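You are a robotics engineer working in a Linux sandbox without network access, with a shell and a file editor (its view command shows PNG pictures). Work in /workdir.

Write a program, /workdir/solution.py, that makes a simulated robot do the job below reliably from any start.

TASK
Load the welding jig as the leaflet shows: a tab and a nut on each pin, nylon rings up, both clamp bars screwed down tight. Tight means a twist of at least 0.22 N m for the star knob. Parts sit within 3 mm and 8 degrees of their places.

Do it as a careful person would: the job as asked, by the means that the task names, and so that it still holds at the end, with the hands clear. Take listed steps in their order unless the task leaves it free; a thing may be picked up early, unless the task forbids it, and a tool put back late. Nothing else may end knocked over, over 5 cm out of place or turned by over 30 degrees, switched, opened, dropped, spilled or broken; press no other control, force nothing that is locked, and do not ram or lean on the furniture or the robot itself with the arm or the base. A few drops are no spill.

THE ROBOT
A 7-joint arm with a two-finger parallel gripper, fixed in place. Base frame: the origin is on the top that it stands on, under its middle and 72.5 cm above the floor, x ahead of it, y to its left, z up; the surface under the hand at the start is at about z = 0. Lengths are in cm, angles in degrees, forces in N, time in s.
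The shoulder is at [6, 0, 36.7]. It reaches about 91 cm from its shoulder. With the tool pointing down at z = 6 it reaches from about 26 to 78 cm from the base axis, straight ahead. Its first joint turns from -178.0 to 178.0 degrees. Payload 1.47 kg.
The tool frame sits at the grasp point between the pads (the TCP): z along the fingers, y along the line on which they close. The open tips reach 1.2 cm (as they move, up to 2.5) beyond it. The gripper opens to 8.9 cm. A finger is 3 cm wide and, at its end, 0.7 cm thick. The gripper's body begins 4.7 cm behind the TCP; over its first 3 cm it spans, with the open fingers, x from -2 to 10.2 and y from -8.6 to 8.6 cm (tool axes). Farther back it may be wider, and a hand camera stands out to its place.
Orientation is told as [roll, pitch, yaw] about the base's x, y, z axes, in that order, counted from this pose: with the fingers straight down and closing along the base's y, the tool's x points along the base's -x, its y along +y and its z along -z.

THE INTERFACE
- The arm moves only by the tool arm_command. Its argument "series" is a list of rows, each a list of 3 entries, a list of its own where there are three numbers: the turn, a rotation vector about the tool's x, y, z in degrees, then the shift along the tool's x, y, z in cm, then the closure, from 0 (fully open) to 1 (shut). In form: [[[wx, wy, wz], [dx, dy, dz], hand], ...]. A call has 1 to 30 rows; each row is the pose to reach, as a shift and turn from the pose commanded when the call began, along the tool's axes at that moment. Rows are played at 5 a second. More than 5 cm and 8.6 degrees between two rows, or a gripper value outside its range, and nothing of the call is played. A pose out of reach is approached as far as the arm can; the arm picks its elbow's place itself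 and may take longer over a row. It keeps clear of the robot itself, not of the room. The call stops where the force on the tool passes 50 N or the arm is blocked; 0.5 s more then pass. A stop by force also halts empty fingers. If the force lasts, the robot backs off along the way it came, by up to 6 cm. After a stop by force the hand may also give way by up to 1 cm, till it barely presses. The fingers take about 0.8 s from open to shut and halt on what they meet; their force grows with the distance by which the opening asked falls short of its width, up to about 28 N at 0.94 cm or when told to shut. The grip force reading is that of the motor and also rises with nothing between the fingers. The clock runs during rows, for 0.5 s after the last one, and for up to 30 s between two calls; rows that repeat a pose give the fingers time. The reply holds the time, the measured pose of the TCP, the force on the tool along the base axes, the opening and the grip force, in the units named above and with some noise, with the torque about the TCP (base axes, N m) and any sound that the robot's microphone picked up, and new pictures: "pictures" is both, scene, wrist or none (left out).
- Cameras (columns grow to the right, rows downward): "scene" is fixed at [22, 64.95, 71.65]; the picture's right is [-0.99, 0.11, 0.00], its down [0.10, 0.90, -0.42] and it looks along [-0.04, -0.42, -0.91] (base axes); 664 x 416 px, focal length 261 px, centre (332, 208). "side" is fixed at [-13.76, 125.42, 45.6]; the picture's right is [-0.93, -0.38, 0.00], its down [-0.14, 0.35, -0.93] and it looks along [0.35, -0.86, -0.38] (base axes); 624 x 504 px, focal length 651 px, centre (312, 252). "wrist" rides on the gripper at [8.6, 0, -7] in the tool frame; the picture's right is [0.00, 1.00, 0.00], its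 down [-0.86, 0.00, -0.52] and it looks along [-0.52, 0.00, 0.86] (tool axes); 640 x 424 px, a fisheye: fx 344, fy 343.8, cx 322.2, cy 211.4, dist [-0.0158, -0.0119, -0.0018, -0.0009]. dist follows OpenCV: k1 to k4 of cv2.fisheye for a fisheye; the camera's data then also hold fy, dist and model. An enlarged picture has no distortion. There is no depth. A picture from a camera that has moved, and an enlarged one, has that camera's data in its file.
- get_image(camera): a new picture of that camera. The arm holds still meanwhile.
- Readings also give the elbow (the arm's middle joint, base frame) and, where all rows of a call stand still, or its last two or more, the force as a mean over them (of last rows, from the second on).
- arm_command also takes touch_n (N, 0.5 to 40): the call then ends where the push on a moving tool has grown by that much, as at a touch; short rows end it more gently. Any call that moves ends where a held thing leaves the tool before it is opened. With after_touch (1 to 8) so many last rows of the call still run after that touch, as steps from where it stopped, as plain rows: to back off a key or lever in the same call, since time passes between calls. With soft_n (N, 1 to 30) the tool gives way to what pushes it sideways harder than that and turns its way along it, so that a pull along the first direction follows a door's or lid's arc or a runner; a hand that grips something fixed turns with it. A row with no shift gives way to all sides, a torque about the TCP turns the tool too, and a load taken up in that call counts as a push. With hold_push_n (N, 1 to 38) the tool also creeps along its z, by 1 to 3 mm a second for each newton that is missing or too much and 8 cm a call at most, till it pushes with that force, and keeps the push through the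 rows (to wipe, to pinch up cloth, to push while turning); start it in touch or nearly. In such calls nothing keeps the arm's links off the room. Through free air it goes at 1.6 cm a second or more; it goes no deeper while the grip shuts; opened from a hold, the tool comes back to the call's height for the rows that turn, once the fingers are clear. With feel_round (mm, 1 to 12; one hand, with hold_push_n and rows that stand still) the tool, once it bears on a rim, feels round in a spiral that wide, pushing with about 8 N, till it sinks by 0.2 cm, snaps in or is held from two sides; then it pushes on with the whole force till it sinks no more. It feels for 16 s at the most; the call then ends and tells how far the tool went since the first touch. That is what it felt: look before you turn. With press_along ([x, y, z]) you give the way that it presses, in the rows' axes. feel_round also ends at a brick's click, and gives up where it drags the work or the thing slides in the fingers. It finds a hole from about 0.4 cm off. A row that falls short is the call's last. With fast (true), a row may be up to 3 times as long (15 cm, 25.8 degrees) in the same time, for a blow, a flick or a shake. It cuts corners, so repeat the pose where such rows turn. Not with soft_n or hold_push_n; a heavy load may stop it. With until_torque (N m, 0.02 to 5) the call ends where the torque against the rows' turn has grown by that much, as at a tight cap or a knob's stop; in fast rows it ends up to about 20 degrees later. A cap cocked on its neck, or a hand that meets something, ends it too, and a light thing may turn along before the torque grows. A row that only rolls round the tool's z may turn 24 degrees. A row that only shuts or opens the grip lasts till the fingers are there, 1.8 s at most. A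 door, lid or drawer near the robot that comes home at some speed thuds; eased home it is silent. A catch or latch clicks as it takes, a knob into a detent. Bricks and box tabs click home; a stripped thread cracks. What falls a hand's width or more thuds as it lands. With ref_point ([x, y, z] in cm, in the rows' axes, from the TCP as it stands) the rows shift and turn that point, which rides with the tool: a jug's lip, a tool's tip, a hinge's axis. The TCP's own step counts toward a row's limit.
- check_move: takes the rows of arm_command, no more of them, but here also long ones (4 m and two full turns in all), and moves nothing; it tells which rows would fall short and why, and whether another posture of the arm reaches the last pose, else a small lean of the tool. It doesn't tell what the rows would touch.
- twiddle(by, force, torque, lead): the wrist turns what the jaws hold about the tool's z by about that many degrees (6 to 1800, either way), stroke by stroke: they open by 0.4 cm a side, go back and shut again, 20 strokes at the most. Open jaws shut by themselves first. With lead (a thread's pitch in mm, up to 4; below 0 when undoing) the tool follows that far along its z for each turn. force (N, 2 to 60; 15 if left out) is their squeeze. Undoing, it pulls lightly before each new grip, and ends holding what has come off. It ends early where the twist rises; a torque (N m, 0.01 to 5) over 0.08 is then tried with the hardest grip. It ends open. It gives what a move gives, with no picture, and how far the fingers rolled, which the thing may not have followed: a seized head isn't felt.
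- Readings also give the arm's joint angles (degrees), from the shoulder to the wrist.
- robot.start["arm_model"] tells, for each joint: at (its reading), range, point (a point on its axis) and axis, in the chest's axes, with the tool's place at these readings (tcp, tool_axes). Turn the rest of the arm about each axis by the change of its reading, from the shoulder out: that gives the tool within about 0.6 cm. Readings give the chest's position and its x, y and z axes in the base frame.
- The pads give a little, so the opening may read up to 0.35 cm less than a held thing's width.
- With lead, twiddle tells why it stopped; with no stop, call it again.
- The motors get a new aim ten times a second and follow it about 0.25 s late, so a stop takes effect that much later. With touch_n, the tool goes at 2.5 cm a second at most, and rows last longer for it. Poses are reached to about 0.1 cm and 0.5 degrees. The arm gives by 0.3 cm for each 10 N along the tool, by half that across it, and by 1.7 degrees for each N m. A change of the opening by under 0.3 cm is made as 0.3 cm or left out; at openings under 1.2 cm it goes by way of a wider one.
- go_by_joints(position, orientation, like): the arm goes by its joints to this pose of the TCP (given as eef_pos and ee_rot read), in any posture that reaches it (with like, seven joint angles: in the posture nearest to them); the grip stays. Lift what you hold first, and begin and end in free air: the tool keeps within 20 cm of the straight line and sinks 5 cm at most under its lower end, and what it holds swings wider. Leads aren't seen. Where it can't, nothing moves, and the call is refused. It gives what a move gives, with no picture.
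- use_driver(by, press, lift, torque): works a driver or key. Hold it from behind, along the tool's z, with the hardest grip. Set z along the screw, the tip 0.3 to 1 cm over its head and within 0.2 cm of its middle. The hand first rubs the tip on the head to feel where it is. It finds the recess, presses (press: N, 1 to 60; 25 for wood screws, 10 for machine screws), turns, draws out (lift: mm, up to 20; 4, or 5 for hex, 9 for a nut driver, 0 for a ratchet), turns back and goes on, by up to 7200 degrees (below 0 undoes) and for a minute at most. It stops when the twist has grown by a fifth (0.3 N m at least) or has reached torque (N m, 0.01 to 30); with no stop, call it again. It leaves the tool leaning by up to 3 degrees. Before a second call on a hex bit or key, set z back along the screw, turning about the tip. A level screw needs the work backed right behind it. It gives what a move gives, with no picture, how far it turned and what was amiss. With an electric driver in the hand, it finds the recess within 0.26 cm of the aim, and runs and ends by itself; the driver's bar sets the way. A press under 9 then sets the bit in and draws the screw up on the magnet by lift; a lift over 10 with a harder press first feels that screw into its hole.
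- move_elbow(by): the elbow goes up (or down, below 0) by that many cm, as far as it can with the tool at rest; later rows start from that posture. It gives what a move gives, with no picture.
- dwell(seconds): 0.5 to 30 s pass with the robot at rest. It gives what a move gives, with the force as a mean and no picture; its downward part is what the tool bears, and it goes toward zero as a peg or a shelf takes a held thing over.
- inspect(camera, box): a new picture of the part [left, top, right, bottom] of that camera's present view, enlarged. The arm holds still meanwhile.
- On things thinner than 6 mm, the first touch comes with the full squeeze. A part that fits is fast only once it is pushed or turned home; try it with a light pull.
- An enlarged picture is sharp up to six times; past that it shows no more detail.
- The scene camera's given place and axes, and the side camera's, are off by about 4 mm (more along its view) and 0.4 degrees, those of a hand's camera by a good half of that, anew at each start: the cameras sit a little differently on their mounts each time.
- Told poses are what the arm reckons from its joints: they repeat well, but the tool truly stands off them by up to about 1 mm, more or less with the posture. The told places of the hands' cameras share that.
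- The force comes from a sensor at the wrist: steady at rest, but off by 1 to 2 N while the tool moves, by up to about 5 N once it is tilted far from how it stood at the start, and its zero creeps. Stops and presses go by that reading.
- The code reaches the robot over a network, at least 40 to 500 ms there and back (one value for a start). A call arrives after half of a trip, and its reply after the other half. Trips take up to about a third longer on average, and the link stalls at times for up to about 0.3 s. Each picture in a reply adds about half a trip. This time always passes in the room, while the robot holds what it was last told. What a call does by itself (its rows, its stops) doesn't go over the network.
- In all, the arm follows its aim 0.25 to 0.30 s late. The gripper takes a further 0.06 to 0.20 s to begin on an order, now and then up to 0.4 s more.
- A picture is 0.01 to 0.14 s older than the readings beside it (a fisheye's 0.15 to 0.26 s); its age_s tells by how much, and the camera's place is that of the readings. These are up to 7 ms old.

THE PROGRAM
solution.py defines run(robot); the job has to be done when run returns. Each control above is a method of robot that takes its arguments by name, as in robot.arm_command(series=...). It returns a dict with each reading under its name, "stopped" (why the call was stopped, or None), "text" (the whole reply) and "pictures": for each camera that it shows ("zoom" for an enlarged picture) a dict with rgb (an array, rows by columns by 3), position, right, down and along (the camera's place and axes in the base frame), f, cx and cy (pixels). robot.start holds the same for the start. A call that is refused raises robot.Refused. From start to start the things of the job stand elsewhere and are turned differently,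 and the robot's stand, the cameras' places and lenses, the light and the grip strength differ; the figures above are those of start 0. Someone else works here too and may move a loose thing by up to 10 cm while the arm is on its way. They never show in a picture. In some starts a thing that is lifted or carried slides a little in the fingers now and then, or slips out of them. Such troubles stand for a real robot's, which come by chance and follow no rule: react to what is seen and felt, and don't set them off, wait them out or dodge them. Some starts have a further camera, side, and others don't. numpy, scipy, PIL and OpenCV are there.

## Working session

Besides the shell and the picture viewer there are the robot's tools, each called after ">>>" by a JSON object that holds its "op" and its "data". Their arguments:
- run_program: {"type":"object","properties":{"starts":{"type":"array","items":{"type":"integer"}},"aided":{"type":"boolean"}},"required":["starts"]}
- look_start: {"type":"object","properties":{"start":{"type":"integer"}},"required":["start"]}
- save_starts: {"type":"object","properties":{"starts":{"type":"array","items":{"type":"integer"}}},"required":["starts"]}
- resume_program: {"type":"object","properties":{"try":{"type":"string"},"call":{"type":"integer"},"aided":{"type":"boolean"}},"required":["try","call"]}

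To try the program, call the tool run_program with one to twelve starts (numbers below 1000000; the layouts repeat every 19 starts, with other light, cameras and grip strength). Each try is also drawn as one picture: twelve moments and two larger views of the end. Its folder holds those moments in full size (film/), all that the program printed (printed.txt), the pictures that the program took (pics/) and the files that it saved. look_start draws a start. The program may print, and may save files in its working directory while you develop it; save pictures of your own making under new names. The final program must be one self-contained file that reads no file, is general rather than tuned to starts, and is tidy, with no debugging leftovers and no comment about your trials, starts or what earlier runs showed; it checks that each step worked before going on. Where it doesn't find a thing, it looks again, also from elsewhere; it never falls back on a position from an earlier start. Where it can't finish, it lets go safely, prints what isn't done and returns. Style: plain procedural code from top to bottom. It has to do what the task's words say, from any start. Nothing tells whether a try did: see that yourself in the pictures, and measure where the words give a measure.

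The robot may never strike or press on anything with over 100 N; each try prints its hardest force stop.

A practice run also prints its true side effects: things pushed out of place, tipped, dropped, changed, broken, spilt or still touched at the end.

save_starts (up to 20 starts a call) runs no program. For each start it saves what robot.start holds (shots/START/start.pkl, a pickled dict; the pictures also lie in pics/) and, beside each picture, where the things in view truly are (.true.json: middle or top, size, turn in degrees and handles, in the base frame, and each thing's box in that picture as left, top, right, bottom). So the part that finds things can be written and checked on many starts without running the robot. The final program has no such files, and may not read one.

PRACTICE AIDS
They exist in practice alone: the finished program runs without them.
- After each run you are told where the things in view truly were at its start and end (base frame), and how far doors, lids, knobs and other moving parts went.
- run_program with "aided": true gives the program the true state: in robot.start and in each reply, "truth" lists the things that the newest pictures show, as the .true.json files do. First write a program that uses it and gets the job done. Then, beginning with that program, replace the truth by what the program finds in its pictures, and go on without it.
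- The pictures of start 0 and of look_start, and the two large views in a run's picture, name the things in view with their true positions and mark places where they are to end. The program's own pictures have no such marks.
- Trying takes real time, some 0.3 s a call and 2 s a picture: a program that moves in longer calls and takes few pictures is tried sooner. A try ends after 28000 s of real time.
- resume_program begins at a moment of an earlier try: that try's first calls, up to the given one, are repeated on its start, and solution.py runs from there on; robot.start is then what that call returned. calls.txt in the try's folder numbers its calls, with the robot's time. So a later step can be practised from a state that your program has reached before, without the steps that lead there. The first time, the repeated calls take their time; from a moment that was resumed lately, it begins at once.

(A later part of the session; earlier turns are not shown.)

```bash
cd /workdir; cat src/85_act*
```

```text
# ---------------------------------------------------------------- handling the parts

def lose(job, part, where):
    """A part isn't where it was thought to be: forget it, get the hand clear and look for it."""
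    job["parts"] = [other for other in job["parts"] if other is not part]
    job["held"] = None
    if job["tool"][2, 3] < 10:
        job["opening"] = min(job["width"] + 0.8, FULL_OPENING)
        follow(job, [raised(job["commanded"], 3)], 0.5, touch_n=10)
    seek_part(job, part["kind"], np.r_[where[:2], 0])


def has_slipped(job):
    """True if the fingers have closed further since they took the part."""
    return job["width"] < job["held width"] - 0.4


def still_held(job):
    """True if the fingers still have the part, even if it has turned in them; if not, it is looked for."""
    if job["held"] is not None and abs(job["width"] - job["held width"]) > 0.4:
        set_opening(job, 0)
        job.update({"held width": job["width"], "direct": False})
        if job["width"] < 0.4:
            lose(job, job["held"], (job["tool"] @ job["grip"])[:3, 3])
    return job["held"] is not None


def hover_over(job, part, seat):
    """Plan a grasp, go above it and look again, until plan and hand agree. Returns the plan, or None."""
    if is_contorted(job, 105):
        straighten_arm(job)
    for look in range(6):
        plan = plan_grasp(job, part, seat)
        if plan is None:
            return None
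        job["opening"] = plan["opening"]
        if look and is_near(plan["hover"], job["commanded"], 0.8, 8):
            return plan
        if not travel(job, plan["hover"], [plan["tool"]] + plan["exit"]):
            part.setdefault("failed", []).append(plan["tool"])
            return None
        if not look_again(job, part):
            job["misses"].append(part["T"])
            lose(job, part, part["T"][:3, 3])
            return None
    return None


def pick(job, part, seat):
    """Take a loose part. True if it is in the fingers, lifted."""
    plan = hover_over(job, part, seat)
    if plan is None:
        return False
    follow(job, [plan["hover"]])
    follow(job, [between(plan["tool"], plan["hover"], 0.5)], 0.5, touch_n=5)
    job["commanded"] = job["tool"]
    if not job["reply"]["stopped"] and not follow(job, [plan["tool"]], 0.4, touch_n=5):
        follow(job, [raised(job["commanded"], 0.15)])
    if is_near(plan["tool"], job["tool"], 0.45, 3):
        set_opening(job, 0)
    if not plan["width"] - 0.45 < job["width"] < plan["spread"] + 0.4:
        part.setdefault("failed", []).append(plan["tool"])
        set_opening(job, plan["opening"])
        follow(job, [plan["hover"]], 2)
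        return False
    grip = inverse(job["tool"]) @ plan["tool"] @ plan["grip"]
    job.update({"held": part, "grip": grip, "held width": job["width"], "direct": plan["direct"]})
    lifted = follow(job, plan["exit"], 0.5, touch_n=12)
    if still_held(job) and not lifted and job["tool"][2, 3] < plan["exit"][-1][2, 3] - 1:
        follow(job, [plan["tool"]], 0.5, touch_n=12)
        let_go(job, plan["opening"] - job["width"], LIFT)
        part.setdefault("failed", []).append(plan["tool"])
    return job["held"] is not None


def dislodge(job, part):
    """Drag a part that can't be taken where it lies into the open, if it is surely there, and locate it anew."""
    plan = plan_drag(job, part) if part.get("quality", 1) > SURE_FIT else None
    place = part["T"][:3, 3]
    job["misses"].append(part["T"])
    if plan is not None:
        tool, shift = plan
        job["opening"] = 0
        if travel(job, raised(tool, LIFT), [tool, pose(shift) @ tool]) and not follow(job, [raised(tool, -1.5)], 0.3, touch_n=3):
            pressed = raised(job["commanded"], -0.2)
            follow(job, [pressed], 0.1)
            follow(job, [pose(shift) @ pressed], 0.25, touch_n=BUMP_FORCE)
            place = place + (job["tool"] - pressed)[:3, 3]
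    lose(job, part, place)


def check_grip(job):
    """Measure how the part sits in the fingers. True if it was seen there."""
    kind, tool = job["held"]["kind"], job["tool"]
    shape, axes = SHAPES[kind], tool[:3, :3]
    expected = tool @ job["grip"]
    view = photograph(job, expected[:3, 3], 0.8 * norm(HALF_SIZE[kind]) + 1.2)
    twist = 8 if kind == "knob" else 1.5
    starts = [nudged(expected, np.r_[0, 0, 0, 0, turn, 0], axes) for turn in range(-30, 31, 5)]
    near = search(view, shape, [expected], grid(axes[:, 0], axes[:, 1], 0.25, 0.04), 0.04)
    far = search(view, shape, starts, grid(axes[:, 0], axes[:, 2], 1.5, 0.08), 0.06, keep=4)
    fits = [fit([view], shape, T, [0.3, 0.1, 0.03, 0.5, 0.7, twist], 0.12, axes) for T in near]
    for T in far:
        T, quality = fit([view], shape, T, [0.4, 0.2, 0.4, 1, 6, twist], 0.2, axes)
        fits.append((T, quality - 0.05))
    T, quality = max(fits, key=lambda entry: entry[1], default=(expected, 0))
    if quality > GOOD_FIT - 0.1:
        job["grip"] = inverse(tool) @ T
    job["held"]["T"] = tool @ job["grip"]
    return quality > GOOD_FIT - 0.1


def jig_correction(job, seat):
    """The small shift by which the jig is seen off its known pose from here."""
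    view = photograph(job, seat[:3, 3], 9)
    view["blocks"] += [planes for part in job["parts"] for planes in solids_of(part)]
    starts = [job["jig"]] + search(view, JIG, [job["jig"]], grid((1, 0, 0), (0, 1, 0), 0.36, 0.04), 0.04)
    fits = [fit([view], JIG, start, [0.08, 0.08, 0.04, 0, 0, 0.02], 0.15) for start in starts]
    T, quality = fits[-1] if fits[-1][1] > fits[0][1] + 0.05 else fits[0]
    return pose((T @ inverse(job["jig"]) @ seat - seat)[:3, 3]) if quality > 0.4 else np.eye(4)


def let_go(job, spare, rise, back=0):
    """Open the fingers a little, draw them back along themselves, and lift them off the part."""
    job["held"].update(T=job["tool"] @ job["grip"], quality=1)
    job["held"] = None
    set_opening(job, job["width"] + spare)
    drawn = job["commanded"] @ pose((0, 0, -back))
    return follow(job, [drawn, raised(drawn, rise)], 1.5 if back == 0 else 0.6)


def set_down(job, seat):
    """Put the held part on the bench, to take it again in a better way."""
    part = job["held"]
    for tool in set_down_places(job, seat):
        arrived = travel(job, raised(tool, LIFT), [tool])
        if not still_held(job):
            return False
        if arrived:
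            break
    else:
        return False
    follow(job, [raised(tool, 1.5)], 0.5, touch_n=4) and follow(job, [raised(tool, -0.5)], 0.15, touch_n=3)
    if not still_held(job):
        return False
    lean = off_upright(part["kind"], job["tool"] @ job["grip"])
    let_go(job, 1.5, 2, DRAW_BACK)
    part["T"] = flat(*part["T"][:2, 3], 0, bearing(part["T"][:3, 0])) @ RESTS[part["kind"]][0]
    part["failed"] = []
    if lean > 10:
        lose(job, part, part["T"][:3, 3])
    return True


def lower_on_seat(job, goal):
    """Slide the held part down its pin or stud. Returns the height that it still lacks."""
    kind = job["held"]["kind"]
    tool, entry = goal @ inverse(job["grip"]), seating_height(kind)

    def lacking():
        return (job["tool"] @ job["grip"])[2, 3] - goal[2, 3]

    if home_in(job, tool, (entry + 0.9, entry + 0.6, entry + 0.35)) > 0.25 or has_slipped(job):
        return lacking()
    follow(job, [raised(tool, -0.25)], 0.12, touch_n=4)
    on_fence = kind == "tab" and lacking() > FENCE_TOP - PAD_TOP - 0.2
    if lacking() < 0.15 or has_slipped(job) or on_fence or norm((job["tool"] - tool)[:2, 3]) > 0.25:
        return lacking()
    if kind != "tab":
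        rows = rows_for(np.eye(4), [np.eye(4)] * 15, job["opening"])
        downward = (-job["commanded"][2, :3]).tolist()
        take_reading(job, job["robot"].arm_command(series=rows, hold_push_n=8, feel_round=3, press_along=downward))
    if lacking() > 0.15:
        follow(job, [raised(job["commanded"], -lacking() - 0.25)], 0.12, touch_n=9 if kind == "tab" else 5)
    return lacking()


def put_on_seat(job, seat):
    """Carry the held part over its seat and lower it. True once it is let go there."""
    kind = job["held"]["kind"]
    clear = seating_height(kind) + 1.3
    obstacles = [dict(thing, margin=thing["margin"] - SEATING_SLACK) for thing in surroundings(job)]
    for _ in range(4):
        goal = plan_seating(job, kind, job["grip"], job["width"], seat, obstacles, job["commanded"])
        if goal is None:
            return False
        tool = goal @ inverse(job["grip"])
        arrived = travel(job, raised(tool, clear), [tool])
        if not (still_held(job) and arrived and job["direct"] and check_grip(job)):
            return False
        tool = goal @ inverse(job["grip"])
        if not is_near(raised(tool, clear), job["commanded"], 0.6, 4) or room_at(job, tool, [job["width"]], obstacles) < 0:
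            continue
        off_fence = pose(-FENCE_GAP[kind] * job["jig"][:3, 1])
        lacking = lower_on_seat(job, off_fence @ jig_correction(job, seat) @ goal)
        if lacking < 0.25 or has_slipped(job):
            let_go(job, job["held width"] + 0.7 - job["width"], seating_height(kind) + 2.5)
            return True
        follow(job, [raised(job["commanded"], clear - lacking)], 1)
    return False


def sits_on(kind, T, seat):
    turn = abs(wrap((bearing(T[:3, 0]) - bearing(seat[:3, 0])) * 360 / SYMMETRY[kind])) * SYMMETRY[kind] / 360
    return norm((T - seat)[:3, 3]) < 0.26 and off_upright(kind, T) < 6 and (turn < 6 or kind == "knob")


def seen_on_seat(job, part, seat):
    """Look at a part on the jig from here. True if it sits in its place."""
    kind = part["kind"]
    shape, seat = SHAPES[kind], jig_correction(job, seat) @ seat
    view = with_blocks(job, photograph(job, seat[:3, 3], 0.8 * norm(HALF_SIZE[kind]) + 1.5), part)
    turns = range(0, 60, 5) if SYMMETRY[kind] == 60 else range(-8, 9, 2)
    heights = np.arange(-1, 2.4, 0.06)[:, None] * (0, 0, 1)
    likely = search(view, shape, [seat @ flat(0, 0, 0, turn) for turn in turns], heights, 0.06)
    fits = [fit([view], shape, T, [0.08, 0.08, 0.3, 2, 2, 4], 0.15) for T in likely]
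    needed = max([FAIR_FIT] + [quality - 0.06 for _, quality in fits])
    seated = [T for T, quality in fits if quality > needed and sits_on(kind, T, seat)]
    part.update(seated=bool(seated), T=seated[0] if seated else part["T"])
    return part["seated"]


def check_seated(job, part, seat):
    """True if a part is seen in its place on the jig, from here or else from another side."""
    if seen_on_seat(job, part, seat):
        return True
    twists = twist_of(job["tool"]) + np.array([60, -60, 100, -100, 30, -30])
    return look_at(job, seat[:3, 3], 19, 12, twists[np.abs(twists) < 150], slanted=True) and seen_on_seat(job, part, seat)


def next_part(job, kind, seat):
    """The loose part to take next: one that lies in the way of the seat, else the nearest that gave no trouble."""
    def distance(part):
        return norm((part["T"] - seat)[:2, 3])

    loose = [part for part in job["parts"] if part["kind"] == kind and not part["seated"]]
    in_the_way = [part for part in loose if over_jig(job, part["T"]) and distance(part) < 2 * HALF_SIZE[kind][0]]
    return min(in_the_way or loose, key=lambda part: distance(part) + 100 * part.get("troubles", 0))


def fill(job, kind, seat):
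    """Bring a part of this kind onto the seat. Returns the part, or None."""
    for _ in range(24):
        if missing(job, kind) and not seek_part(job, kind, seat[:3, 3], 50):
            return None
        part = job["held"] or next_part(job, kind, seat)
        if job["held"] is None and sits_on(kind, part["T"], seat):
            part["seated"] = True
            return part
        elif job["held"] is None and not pick(job, part, seat):
            part["troubles"] = part.get("troubles", 0) + 1
            if part["troubles"] >= 3 and any(part is other for other in job["parts"]):
                dislodge(job, part)
        elif job["direct"] and put_on_seat(job, seat):
            if check_seated(job, part, seat):
                return part
            lose(job, part, seat[:3, 3])
        elif job["held"] is not None:
            set_down(job, seat)
    return None


def turn_knob(job, tool):
    """Give the knob two turns from this pose of the open hand, and come back to it. Returns why the turning ended early, or None."""
    wrist = job["reply"]["joint angles"][6]
    ended = take_reading(job, job["robot"].twiddle(by=720, force=15, torque=TIGHTENING_TORQUE, lead=THREAD_PITCH_MM))["stopped"]
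    set_opening(job, job["opening"])
    wound = job["reply"]["joint angles"][6] - wrist
    follow(job, [job["commanded"] @ pose(turn=(0, 0, -share * wound)) for share in (0.35, 0.7)] + [tool])
    return ended


def screw_down(job, knob):
    """Take a knob that sits on its stud and turn it. True if the twist rose to the tightening torque."""
    star = np.r_[knob["T"][:2, 3], SEAT_HEIGHT["knob"] - KNOB_TRAVEL / 2 + STAR_HEIGHT]
    width = 2 * HALF_SIZE["knob"][0]
    if is_contorted(job, 45):
        straighten_arm(job)
    job["opening"] = width + 1.6
    for twist in (90, 60, 120, 30, 0, -60):
        tool = grasp_pose(star, bearing(star - SHOULDER) + twist, width, DEPTHS["knob"][0])
        if posture(job, tool) is not None and travel(job, raised(tool, LIFT), [tool]):
            break
    else:
        return False
    tight = False
    if follow(job, [tool], 0.4, touch_n=5):
        for _ in range(8):
            ended = turn_knob(job, tool)
            if ended:
                tight = "rose to the torque" in ended
                break
    set_opening(job, FULL_OPENING)
    follow(job, [raised(job["commanded"], LIFT)], 1.5)
    return tight


def tighten(job, knob, seat):
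    """True once a knob is tight and is seen to be down on its bar."""
    return any(screw_down(job, knob) and check_seated(job, knob, raised(seat, -KNOB_TRAVEL)) for _ in range(4))


def stand_clear(job):
    """Put down whatever is still held, and lift the hand away."""
    if job["held"] is not None:
        set_down(job, job["tool"])
    if job["held"] is not None:
        follow(job, [raised(job["commanded"], -job["tool"][2, 3])], 0.4, touch_n=4)
        let_go(job, 1.0, LIFT)
    follow(job, [raised(job["commanded"], 8)], 1.5, touch_n=10)
```

```bash
cd /workdir; cat src/10_head.py src/15_const.py src/60_arm.py src/70_move.py src/90_run.py
```

```text
"""Load the welding jig: four tabs, four nuts, two clamp bars, two star knobs.

Lengths are in cm and angles in degrees. A pose is a 4 x 4 matrix in the base
frame. Things are found in pictures of the hand camera, and are located by
fitting the edges of their shapes.
"""
import functools
import itertools

import cv2
import numpy as np
from scipy import ndimage
from scipy.spatial.transform import Rotation

# The jig, in its own frame: x along the row of pins, y toward the fence, z up from the bench.
PINS = (-12.5, -4.5, 4.5, 12.5)
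STUDS = (-8.5, 8.5)
STUD_Y, STUD_RADIUS, STUD_TOP = 2.05, 0.385, 5.9
PIN_RADIUS, PIN_TOP = 0.385, 5.0
PAD, PAD_TOP = (1.38, 2.87), 2.8
PLATE, PLATE_TOP = (16.9, -5.45, 5.9), 1.6
FENCE, FENCE_TOP = (15.0, 3.0, 4.17), 3.7
SCREW = (0.48, 1.73)

LEAFLET_SLOPE = 60.0
CARTON_TOP = 10.0
RISER_TOP, BOARD_TOP = 2.0, 0.8
SYMMETRY = {"tab": 180, "nut": 60, "bar": 180, "knob": 60}
HALF_SIZE = {"tab": (2.9, 2.0, 0.3), "nut": (0.95, 0.82, 0.6), "bar": (5.5, 0.9, 0.7), "knob": (1.8, 1.8, 1.35)}
NEEDED = {"tab": 4, "bar": 2, "knob": 2, "nut": 4}
SEAT_HEIGHT = {"tab": 3.1, "nut": 4.0, "bar": 4.1, "knob": 6.85}
FENCE_GAP = {"tab": 0.06, "nut": 0, "bar": 0.02, "knob": 0}
KNOB_TRAVEL, THREAD_PITCH_MM, TIGHTENING_TORQUE = 0.7, 1.25, 0.4
STAR_HEIGHT, HUB_HEIGHT, HUB_WIDTH = 0.8, -1.0, 1.77
DEPTHS = {"tab": (0.6, 0.18), "nut": (0.45, 0.2), "bar": (0.25, -0.12), "knob": (1.0, 0.5, 0.3)}
LEANS = {"tab": ((0, 15, -15, 30, -30, 50, -50), (0, 15, -15, 30, -30, 50, -50, 70, -70, 90)),
         "bar": ((0, 8, -8, 16, -16, 25, -25), (0, 30, 60, 90, 120, 150))}
TILTS = (0, 10, -10, 20, -20, 30, -28, -35, -40, 40, 50, 58)
SKEWS = {"tab": (0,), "nut": (0, 15, -15), "bar": (0, 15, -15, 28, -28), "knob": (0,)}
ROLLS = {"tab": (0,), "nut": (0, 8, -8), "bar": (0, 12, -12, 20, -20, 30, -30), "knob": (0, 12, -12, 20, -20)}
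OFFSETS = {"tab": (0, 0.8, -0.8, 1.5, -1.5, 2.4, -2.4), "nut": (0, 0.7, -0.7), "bar": (0, 1, -1, 2.5, -2.5, 4, -4), "knob": (0, 0.7, -0.7)}
SET_DOWN_TURNS = [(tilt, 0) for tilt in range(-40, 61, 2)] + [(0, 45), (0, -45)]
REGRASP_COST, HOPELESS_COST = 35, 600
SURE_FIT, GOOD_FIT, CLOSE_FIT, FAIR_FIT, FAINT_FIT = 0.56, 0.5, 0.45, 0.4, 0.2
LIFT, DRAG, DRAW_BACK = 4.0, 4.0, 3.0
SEATING_SLACK = 0.1
FISHEYE_RIM = 335
SAFE_HEIGHT = 33.0

# The robot.
SHOULDER = np.array([6.0, 0.0, 36.7])
WRIST_LENGTH = 24.7
FOREARM_RADIUS = 6.5
EASY_FOLD = 166
EASY_REACH = (22, 68)
JOINT_RESERVE = np.array([6, 3, 5, 0.5, 8, 5, 12])
TOOL_DOWN = np.diag([-1.0, 1.0, -1.0])
FULL_OPENING = 8.92
TRAVEL_MARGIN, NEAREST_LOOK = 1.0, 17.5
BUMP_FORCE = 12


# ---------------------------------------------------------------- reach and clearance

def arm_pose(model, joints):
    """Tool pose at these joint angles, with a point on each joint's axis and the axes."""
    turns = Rotation.from_rotvec(model["axis"] * (joints - model["at"])[:, None], degrees=True).as_matrix()
    T, points, axes = np.eye(4), [], []
    for turn, point, axis in zip(turns, model["point"], model["axis"]):
        points.append(T[:3, :3] @ point + T[:3, 3])
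        axes.append(T[:3, :3] @ axis)
        step = np.eye(4)
        step[:3, :3], step[:3, 3] = turn, point - turn @ point
        T = T @ step
    return T @ model["tool"], np.array(points), np.array(axes)


def read_arm_model(start):
    told, chest = start["arm_model"], np.array(start["chest position"])
    tool = pose(np.array(told["tcp"]) + chest)
    tool[:3, :3] = Rotation.from_matrix(np.array(told["tool_axes"]).T).as_matrix()
    return {"at": np.array(told["at"]), "range": np.array(told["range"]), "tool": tool,
            "point": np.array(told["point"]) + chest, "axis": unit(np.array(told["axis"]))}


def twist_of(tool):
    """Where the camera points, counted from straight away from the first joint."""
    wrist = apply(tool, (0, 0, -WRIST_LENGTH))
    return wrap(bearing(tool[:3, 1]) + 90 - bearing(wrist - SHOULDER))


def posture(job, tool):
    """Joint angles with the elbow straight up that reach the pose with some reserve, or None."""
    model = job["model"]
    joints = np.array([bearing(apply(tool, (0, 0, -WRIST_LENGTH)) - SHOULDER), 25, 0, 120, 0, 35, -twist_of(tool)])
    used = [0, 1, 3, 4, 5, 6]
    for _ in range(30):
        now, points, axes = arm_pose(model, joints)
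        miss = np.r_[tool[:3, 3] - now[:3, 3], 20 * np.radians(turn_of(tool @ inverse(now)))]
        if norm(miss) < 0.15:
            inside = (joints > model["range"][:, 0] + JOINT_RESERVE) & (joints < model["range"][:, 1] - JOINT_RESERVE)
            return joints if inside.all() else None
        slope = np.hstack([np.cross(axes, now[:3, 3] - points), 20 * axes])[used].T
        step = np.degrees(np.linalg.solve(slope.T @ slope + 2 * np.eye(6), slope.T @ miss))
        joints[used] += step * min(1, 25 / np.abs(step).max())
    return None


def strain(job, tool):
    """A cost for poses so near the robot that the elbow folds fully, where the arm moves less truly."""
    joints = posture(job, tool)
    return 100 if joints is None else 3 * max(0, joints[3] - EASY_FOLD)


def box_points(xs, ys, zs, step):
    ticks = [np.linspace(low, high, int(np.ceil(abs(high - low) / step)) + 1) for low, high in (xs, ys, zs)]
    return np.stack(np.meshgrid(*ticks), -1).reshape(-1, 3)


@functools.lru_cache(maxsize=64)
def hand_points(width):
    """Points that fill the fingers, the gripper and its camera, in the tool frame."""
    tip, inner = finger_reach(width), width / 2
    finger = np.vstack([box_points((-1.5, 1.5), (inner, inner + 0.7), (tip - 2.2, tip), 0.75),
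                        box_points((-1.2, 1.2), (inner + 1.35, inner + 1.35), (tip - 3.7, tip - 1.3), 0.8),
                        box_points((-1.6, 1.6), (inner, inner + 1.9), (tip - 5.2, tip - 3.8), 1.6),
                        box_points((-1, 1), (inner + 3, max(6.3, inner + 4.2)), (tip - 7.5, tip - 5.8), 2)])
    return np.vstack([finger, finger * (1, -1, 1), box_points((-2.2, 2.2), (-6, 6), (-8, -4.7), 3),
                      box_points((-3.8, 3.8), (-5.5, 5.5), (-17, -11), 4), box_points((-5.6, -5.6), (-2, 2), (-13, -8), 3),
                      box_points((7.4, 10.6), (-2.2, 2.2), (-11, -6.3), 2.4), box_points((-4, 4), (-4, 4), (-29, -21), 4)])


def obstacle(planes, margin, own=False, bears=False):
    """A solid to keep clear of; it may be the robot's own, or one that a fallen part can lie on."""
    return {"planes": planes, "margin": margin, "own": own, "bears": bears}


def robot_body():
    """The robot's own foot, slab, column and mast."""
    pieces = [(polygon(12, 12), 0, 7, 0.4), (rectangle(-14.5, 14, -14, 21), 7, 10, 0.5),
              (polygon(7, 12, 6, 0), 10, 44, 1.0), (polygon(6, 8, -8, 15), 10, 130, 2.0)]
    return [obstacle(solid(outline, bottom, top), margin, own=True) for outline, bottom, top, margin in pieces]


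def clearance(points, obstacles):
    """Least distance of the points from the obstacles, beyond the margin that each needs."""
    least = np.inf
    middle = points.mean(0)
    radius = norm(points - middle).max()
    for thing in obstacles:
        planes = thing["planes"]
        if (planes[:, :3] @ middle - planes[:, 3]).max() - radius - thing["margin"] < least:
            least = min(least, (points @ planes[:, :3].T - planes[:, 3]).max(1).min() - thing["margin"])
    return least


def surroundings(job, without=None):
    """Everything that the hand has to keep clear of."""
    things = job["fixed"] + [obstacle(np.array([(0, 0, 1.0, 0)]), 0.05)]
    if job["jig"] is not None:
        things = things + [obstacle(moved_solid(job["jig"], planes), 0.05, bears=True) for planes in JIG["solids"]]
    for part in job["parts"]:
        if part is not without and part is not job["held"]:
            things = things + [obstacle(planes, 0.05 if part["seated"] else 0.25, bears=True) for planes in solids_of(part)]
    return things


def solids_of(part):
    return [moved_solid(part["T"], planes) for planes in SHAPES[part["kind"]]["solids"]]


def part_points(kind, T):
    return apply(T, SHAPES[kind]["edges"][::3, :3])


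def room_at(job, tool, widths, obstacles):
    """Clearance of the hand and the forearm at this pose; far below zero where the arm can't get there."""
    room = min(clearance(apply(tool, hand_points(round(width, 1))), obstacles) for width in widths)
    if room < 0:
        return room
    joints = posture(job, tool)
    if joints is None:
        return -10.0
    points = arm_pose(job["model"], joints)[1]
    forearm = np.linspace(points[3], points[5], 8)
    return min(room, clearance(forearm, [thing for thing in obstacles if not thing["own"]]) - FOREARM_RADIUS)


# ---------------------------------------------------------------- moving the arm

def take_reading(job, reply, planned=None):
    """Note a reply. The commanded pose is the planned one, or where the tool is if it fell short of that."""
    tool = pose(reply["eef_pos"])
    tool[:3, :3] = Rotation.from_euler("xyz", reply["ee_rot"], degrees=True).as_matrix() @ TOOL_DOWN
    job.update(reply=reply, tool=tool, width=reply["width"], commanded=tool)
    if planned is not None and not reply["stopped"] and is_near(planned, tool, 0.35, 1.5):
        job["commanded"] = between(planned, tool, 0.25)
    return reply


def is_near(first, second, distance, angle):
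    return norm(first[:3, 3] - second[:3, 3]) <= distance and norm(turn_of(inverse(first) @ second)) <= angle


def between(first, second, share):
    step = inverse(first) @ second
    return first @ pose(share * step[:3, 3], share * turn_of(step))


def stepped(start, waypoints, stride):
    """Poses through the waypoints, at most a stride and 8 degrees apart."""
    poses = []
    for goal in waypoints:
        step = inverse(start) @ goal
        count = int(max(1, np.ceil(norm(step[:3, 3]) / stride), np.ceil(norm(turn_of(step)) / 8)))
        poses += [between(start, goal, (i + 1) / count) for i in range(count)]
        start = goal
    return poses


def rows_for(start, poses, opening):
    """Rows for the arm; a turn is counted on past half a circle."""
    rows, turn = [], np.zeros(3)
    for T in poses:
        step = inverse(start) @ T
        short = turn_of(step)
        turn = min((short, short - 360 * unit(short)), key=lambda option: norm(option - turn))
        rows.append([turn.tolist(), step[:3, 3].tolist(), float(np.clip(1 - opening / FULL_OPENING, 0, 1))])
    return rows


def follow(job, waypoints, stride=4.5, **options):
    """Move through the waypoints. True if the tool got to the last one without a stop."""
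    poses = stepped(job["commanded"], waypoints, stride)
    if "touch_n" not in options:
        poses.append(poses[-1])
    while poses:
        start = job["commanded"]
        count = next((i for i, T in enumerate(poses[:30]) if not is_near(start, T, np.inf, 160)), min(30, len(poses)))
        reply = job["robot"].arm_command(series=rows_for(start, poses[:count], job["opening"]), **options)
        take_reading(job, reply, poses[count - 1])
        if reply["stopped"] or not is_near(poses[count - 1], job["tool"], 0.8, 3):
            return False
        poses = poses[count:] and stepped(job["commanded"], poses[count:], stride + 0.3)
    return True


def home_in(job, tool, heights):
    """Come down on a pose in stages, each time making up for what the arm missed. Returns the last sideways miss."""
    for height in heights:
        follow(job, [raised(tool, height)], 0.5)
        job["commanded"] = job["tool"]
    return norm((job["tool"] - tool)[:2, 3])


def set_opening(job, opening):
    """Open or shut the fingers with the arm at rest."""
    job["opening"] = opening
    here = job["commanded"]
    take_reading(job, job["robot"].arm_command(series=rows_for(here, [here] * 3, opening)), here)


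def opinion(job, waypoints):
    """What the robot says about following the waypoints from where it is."""
    poses = waypoints[:-1][::-(-len(waypoints) // 28)] + waypoints[-1:]
    try:
        return job["robot"].check_move(series=rows_for(job["commanded"], poses, job["opening"]))["text"]
    except job["robot"].Refused:
        return "would fall short"


def in_reach(job, waypoints):
    return "fall short" not in opinion(job, waypoints)


def attainable(job, tool):
    """Close to its own body, only the robot can tell whether any posture reaches a pose."""
    return norm((tool[:3, 3] - SHOULDER)[:2]) > 32 or "no clear posture" not in opinion(job, [tool])


def route(start, goal, height, bow):
    """Up to the height, across (straight, or bowed round the first joint) and down to the goal."""
    def described(tool):
        azimuth = bearing(tool[:3, 1]) + 90
        outward = bearing(apply(tool, (0, 0, -WRIST_LENGTH)) - SHOULDER)
        slant = turn_of(inverse(hand_pose((0, 0, 0), azimuth)) @ tool)
        return np.r_[tool[:2, 3], bearing(tool[:3, 3] - SHOULDER), norm((tool[:3, 3] - SHOULDER)[:2]),
                     outward + twist_of(tool), max(height, tool[2, 3]), slant]

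    first, last = described(start), described(goal)
    count = int(np.ceil(max(norm(last[:2] - first[:2]) / 3.5, abs(last[4] - first[4]) / 7.5, norm(last[6:] - first[6:]) / 7.5, 1)))
    across = []
    for now in np.linspace(first, last, count + 1):
        xy = (1 - bow) * now[:2] + bow * (SHOULDER + now[3] * heading(now[2]))[:2]
        across.append(hand_pose((*xy, now[5]), now[4]) @ pose(turn=now[6:]))
    return stepped(start, across[:1], 3)[:-1], across, stepped(across[-1], [goal], 3)


def route_room(job, up, across, down, obstacles):
    other = hand_points(round(job["opening"], 1)) if job["held"] is None else part_points(job["held"]["kind"], job["grip"])
    points = np.vstack([hand_points(round(job["width"], 1)), other])
    rooms = [clearance(apply(T, points), obstacles) for T in up + down + across[:1] + across[-1:]]
    return min(rooms + [clearance(apply(T, points), obstacles) - TRAVEL_MARGIN for T in across[1:-1]])


def traverse(job, poses):
    """Follow a route through free air. If the hand meets something there, it gives way and goes by touch from then on."""
    arrived = follow(job, poses, 4.5 if job["held"] is None else 2.5, **({"touch_n": BUMP_FORCE} if job["bumped"] else {}))
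    force = np.array(job["reply"]["ft_force"])
    if norm(force) < BUMP_FORCE and "force" not in (job["reply"]["stopped"] or ""):
        return arrived
    job["bumped"] = True
    follow(job, [pose(unit(force) + (0, 0, 2)) @ job["commanded"]], 0.4, touch_n=BUMP_FORCE)
    return False


def travel(job, goal, onward=()):
    """Take the lowest clear route to the goal, from which the arm can follow the onward poses. True if it got there."""
    obstacles, onward = surroundings(job), stepped(goal, onward, 2)
    if is_near(job["commanded"], goal, 1.0, 8) and in_reach(job, [goal] + onward):
        return follow(job, [goal])
    for attempt in range(2):
        lowest = min(job["commanded"][2, 3], goal[2, 3])
        for height in [lowest] + [h for h in (7, 9, 11, 13, 16, 20, 26, 34) if h > lowest]:
            for bow in (0, 1, -0.7):
                up, across, down = route(job["commanded"], goal, height, bow)
                if route_room(job, up, across, down, obstacles) >= 0 and in_reach(job, up + across + down + onward):
                    return traverse(job, up + across[:1] + across + across[-1:] + down)
        if attempt or not straighten_arm(job):
            break
    return False


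def joint_steps(postures, step):
    """Postures along straight lines in joint space, with no joint turning by more than the step."""
    return [now for first, second in zip(postures, postures[1:])
            for now in np.linspace(first, second, int(np.ceil(np.abs(second - first).max() / step)) + 1)[1:]]


def is_contorted(job, limit):
    """True if upper arm or forearm is rolled by more than the limit from the plain posture."""
    return np.abs(job["reply"]["joint angles"][2:5:2]).max() > limit


def straighten_arm(job):
    """Rise, and bring elbow and wrist back to their plain posture. True if that worked."""
    obstacles = surroundings(job)

    def room(postures):
        return min([6] + [clearance(apply(arm_pose(job["model"], joints)[0], hand_points(FULL_OPENING)), obstacles) for joints in postures])

    # With joints 2 and 6 at zero, the joints on either side of them can trade their turns without a swing.
    stretched = max((np.array([angle, 0, 0, 130, 0, 0, 0]) for angle in range(-100, 101, 10)),
                    key=lambda joints: 20 * room([joints]) - abs(joints[0] - bearing(job["tool"][:3, 3] - SHOULDER)))
    high = hand_pose((*(SHOULDER + 42 * heading(stretched[0]))[:2], SAFE_HEIGHT + 3), stretched[0])
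    rises = [route(job["commanded"], high, height, 1) for height in (high[2, 3], 20, 14)]
    clear = (rise for rise in rises if route_room(job, *rise, obstacles) >= 0 and in_reach(job, sum(rise, [])))
    traverse(job, sum(next(clear, rises[0]), []))
    now, plain = np.array(job["reply"]["joint angles"]), posture(job, high)
    if np.abs(now - plain).max() < 15:
        return True
    ways = [[now, plain]]
    for order in itertools.permutations((1, 3, 5)):
        ways.append([np.where(np.isin(range(7), order[:done]), stretched, now) for done in range(4)] + [stretched, plain])
    rooms = [room(joint_steps(way, 5)) for way in ways]
    if max(rooms) < 0:
        return False
    for joints in joint_steps(ways[np.argmax(rooms)], 40):
        tool = arm_pose(job["model"], joints)[0]
        angles = Rotation.from_matrix(tool[:3, :3] @ TOOL_DOWN).as_euler("xyz", degrees=True)
        try:
            reply = job["robot"].go_by_joints(position=tool[:3, 3].tolist(), orientation=angles.tolist(), like=joints.tolist())
        except job["robot"].Refused:
            continue
        if take_reading(job, reply)["stopped"]:
            return False
    return is_near(high, job["tool"], 2, 5)


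def photograph(job, point=None, radius=None):
    """A picture from the hand camera; given a point and a radius, that part enlarged."""
    robot = job["robot"]
    if point is None:
        picture = robot.get_image(camera="wrist")["pictures"]["wrist"]
    else:
        lens = dict(job["lens"], T=job["tool"] @ job["mount"])
        height, width = lens["rgb"].shape[:2]
        half = int(np.clip(radius * pixels_per_cm(lens, point), 50, height / 2))
        x, y = np.clip(project(lens, point), half, (width - half, height - half)).astype(int).tolist()
        picture = robot.inspect(camera="wrist", box=[x - half, y - half, x + half, y + half])["pictures"]["zoom"]
    view = make_view(picture)
    view["T"] = view["told"] @ job["mount error"]
    view["blocks"] = finger_solids(job["tool"], job["width"])
    return view


def with_blocks(job, view, without=None):
    """The view, told about all known things that may hide a part."""
    edge_field(view)
    return dict(view, blocks=view["blocks"] + [thing["planes"] for thing in surroundings(job, without)])


def look_at(job, target, distance, lowest=0.0, twists=(0, 35, -35, 70, -70, 110, -110, 150, -150), slanted=False):
    """Put the camera at this distance from the target, looking down on it (straight or slanted) as reach and room allow."""
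    if abs(job["reply"]["joint angles"][4]) > 105:
        straighten_arm(job)
    obstacles = surroundings(job)
    outward = bearing(target - SHOULDER)
    for tilt, twist in itertools.product((3, 45, -9, 21, 57, 67) if slanted else (21, 33, 45, 3, 57, -9, 67), twists):
        tool = hand_pose((0, 0, 0), outward + twist, tilt)
        sight = tool[:3, :3] @ job["mount"][:3, :3] @ unit(np.array([0, -0.15, 1]))
        tool[:3, 3] = target - distance * sight - apply(tool, job["mount"][:3, 3])
        tool[2, 3] = max(tool[2, 3], lowest)
        roomy = norm((tool[:3, 3] - SHOULDER)[:2]) > NEAREST_LOOK and room_at(job, tool, [job["opening"]], obstacles) > TRAVEL_MARGIN
        if roomy and travel(job, tool):
            return True
    return False


# ---------------------------------------------------------------- the job

def start_job(robot):
    job = {"robot": robot, "model": read_arm_model(robot.start), "opening": FULL_OPENING, "fixed": robot_body(),
           "jig": None, "parts": [], "misses": [], "held": None, "grip": None, "bumped": False, "mount error": np.eye(4)}
    take_reading(job, robot.start)
    job["lens"] = make_view(robot.start["pictures"]["wrist"])
    job["mount"] = inverse(job["tool"]) @ job["lens"]["T"]
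    return job


def load_jig(job):
    """Do the leaflet's steps in order. Returns what isn't done, or None."""
    if not find_jig(job):
        return "the jig wasn't found"
    if not find_leaflet(job):
        return "the leaflet wasn't found"
    if not calibrate(job):
        return "the jig couldn't be measured"
    if not survey(job):
        return "the board with the tabs wasn't found"
    for kind in ("tab", "nut", "bar", "knob"):
        for x, y in [(x, 0) for x in PINS] if kind in ("tab", "nut") else [(x, STUD_Y) for x in STUDS]:
            seat = job["jig"] @ flat(x, y, SEAT_HEIGHT[kind], 90 if kind == "tab" else 0)
            part = fill(job, kind, seat)
            if part is None:
                return f"the {kind} at {x} cm along the jig isn't in place"
            if kind == "knob" and not tighten(job, part, seat):
                return f"the knob at {x} cm along the jig isn't tight"
    return None


def run(robot):
    job = start_job(robot)
    try:
        trouble = load_jig(job)
    except robot.Refused as refusal:
        trouble = f"the jig isn't fully loaded, as the robot refused a move ({refusal})"
    stand_clear(job)
    print(f"Not done: {trouble}." if trouble else "The jig is loaded and both knobs are tight.")
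```

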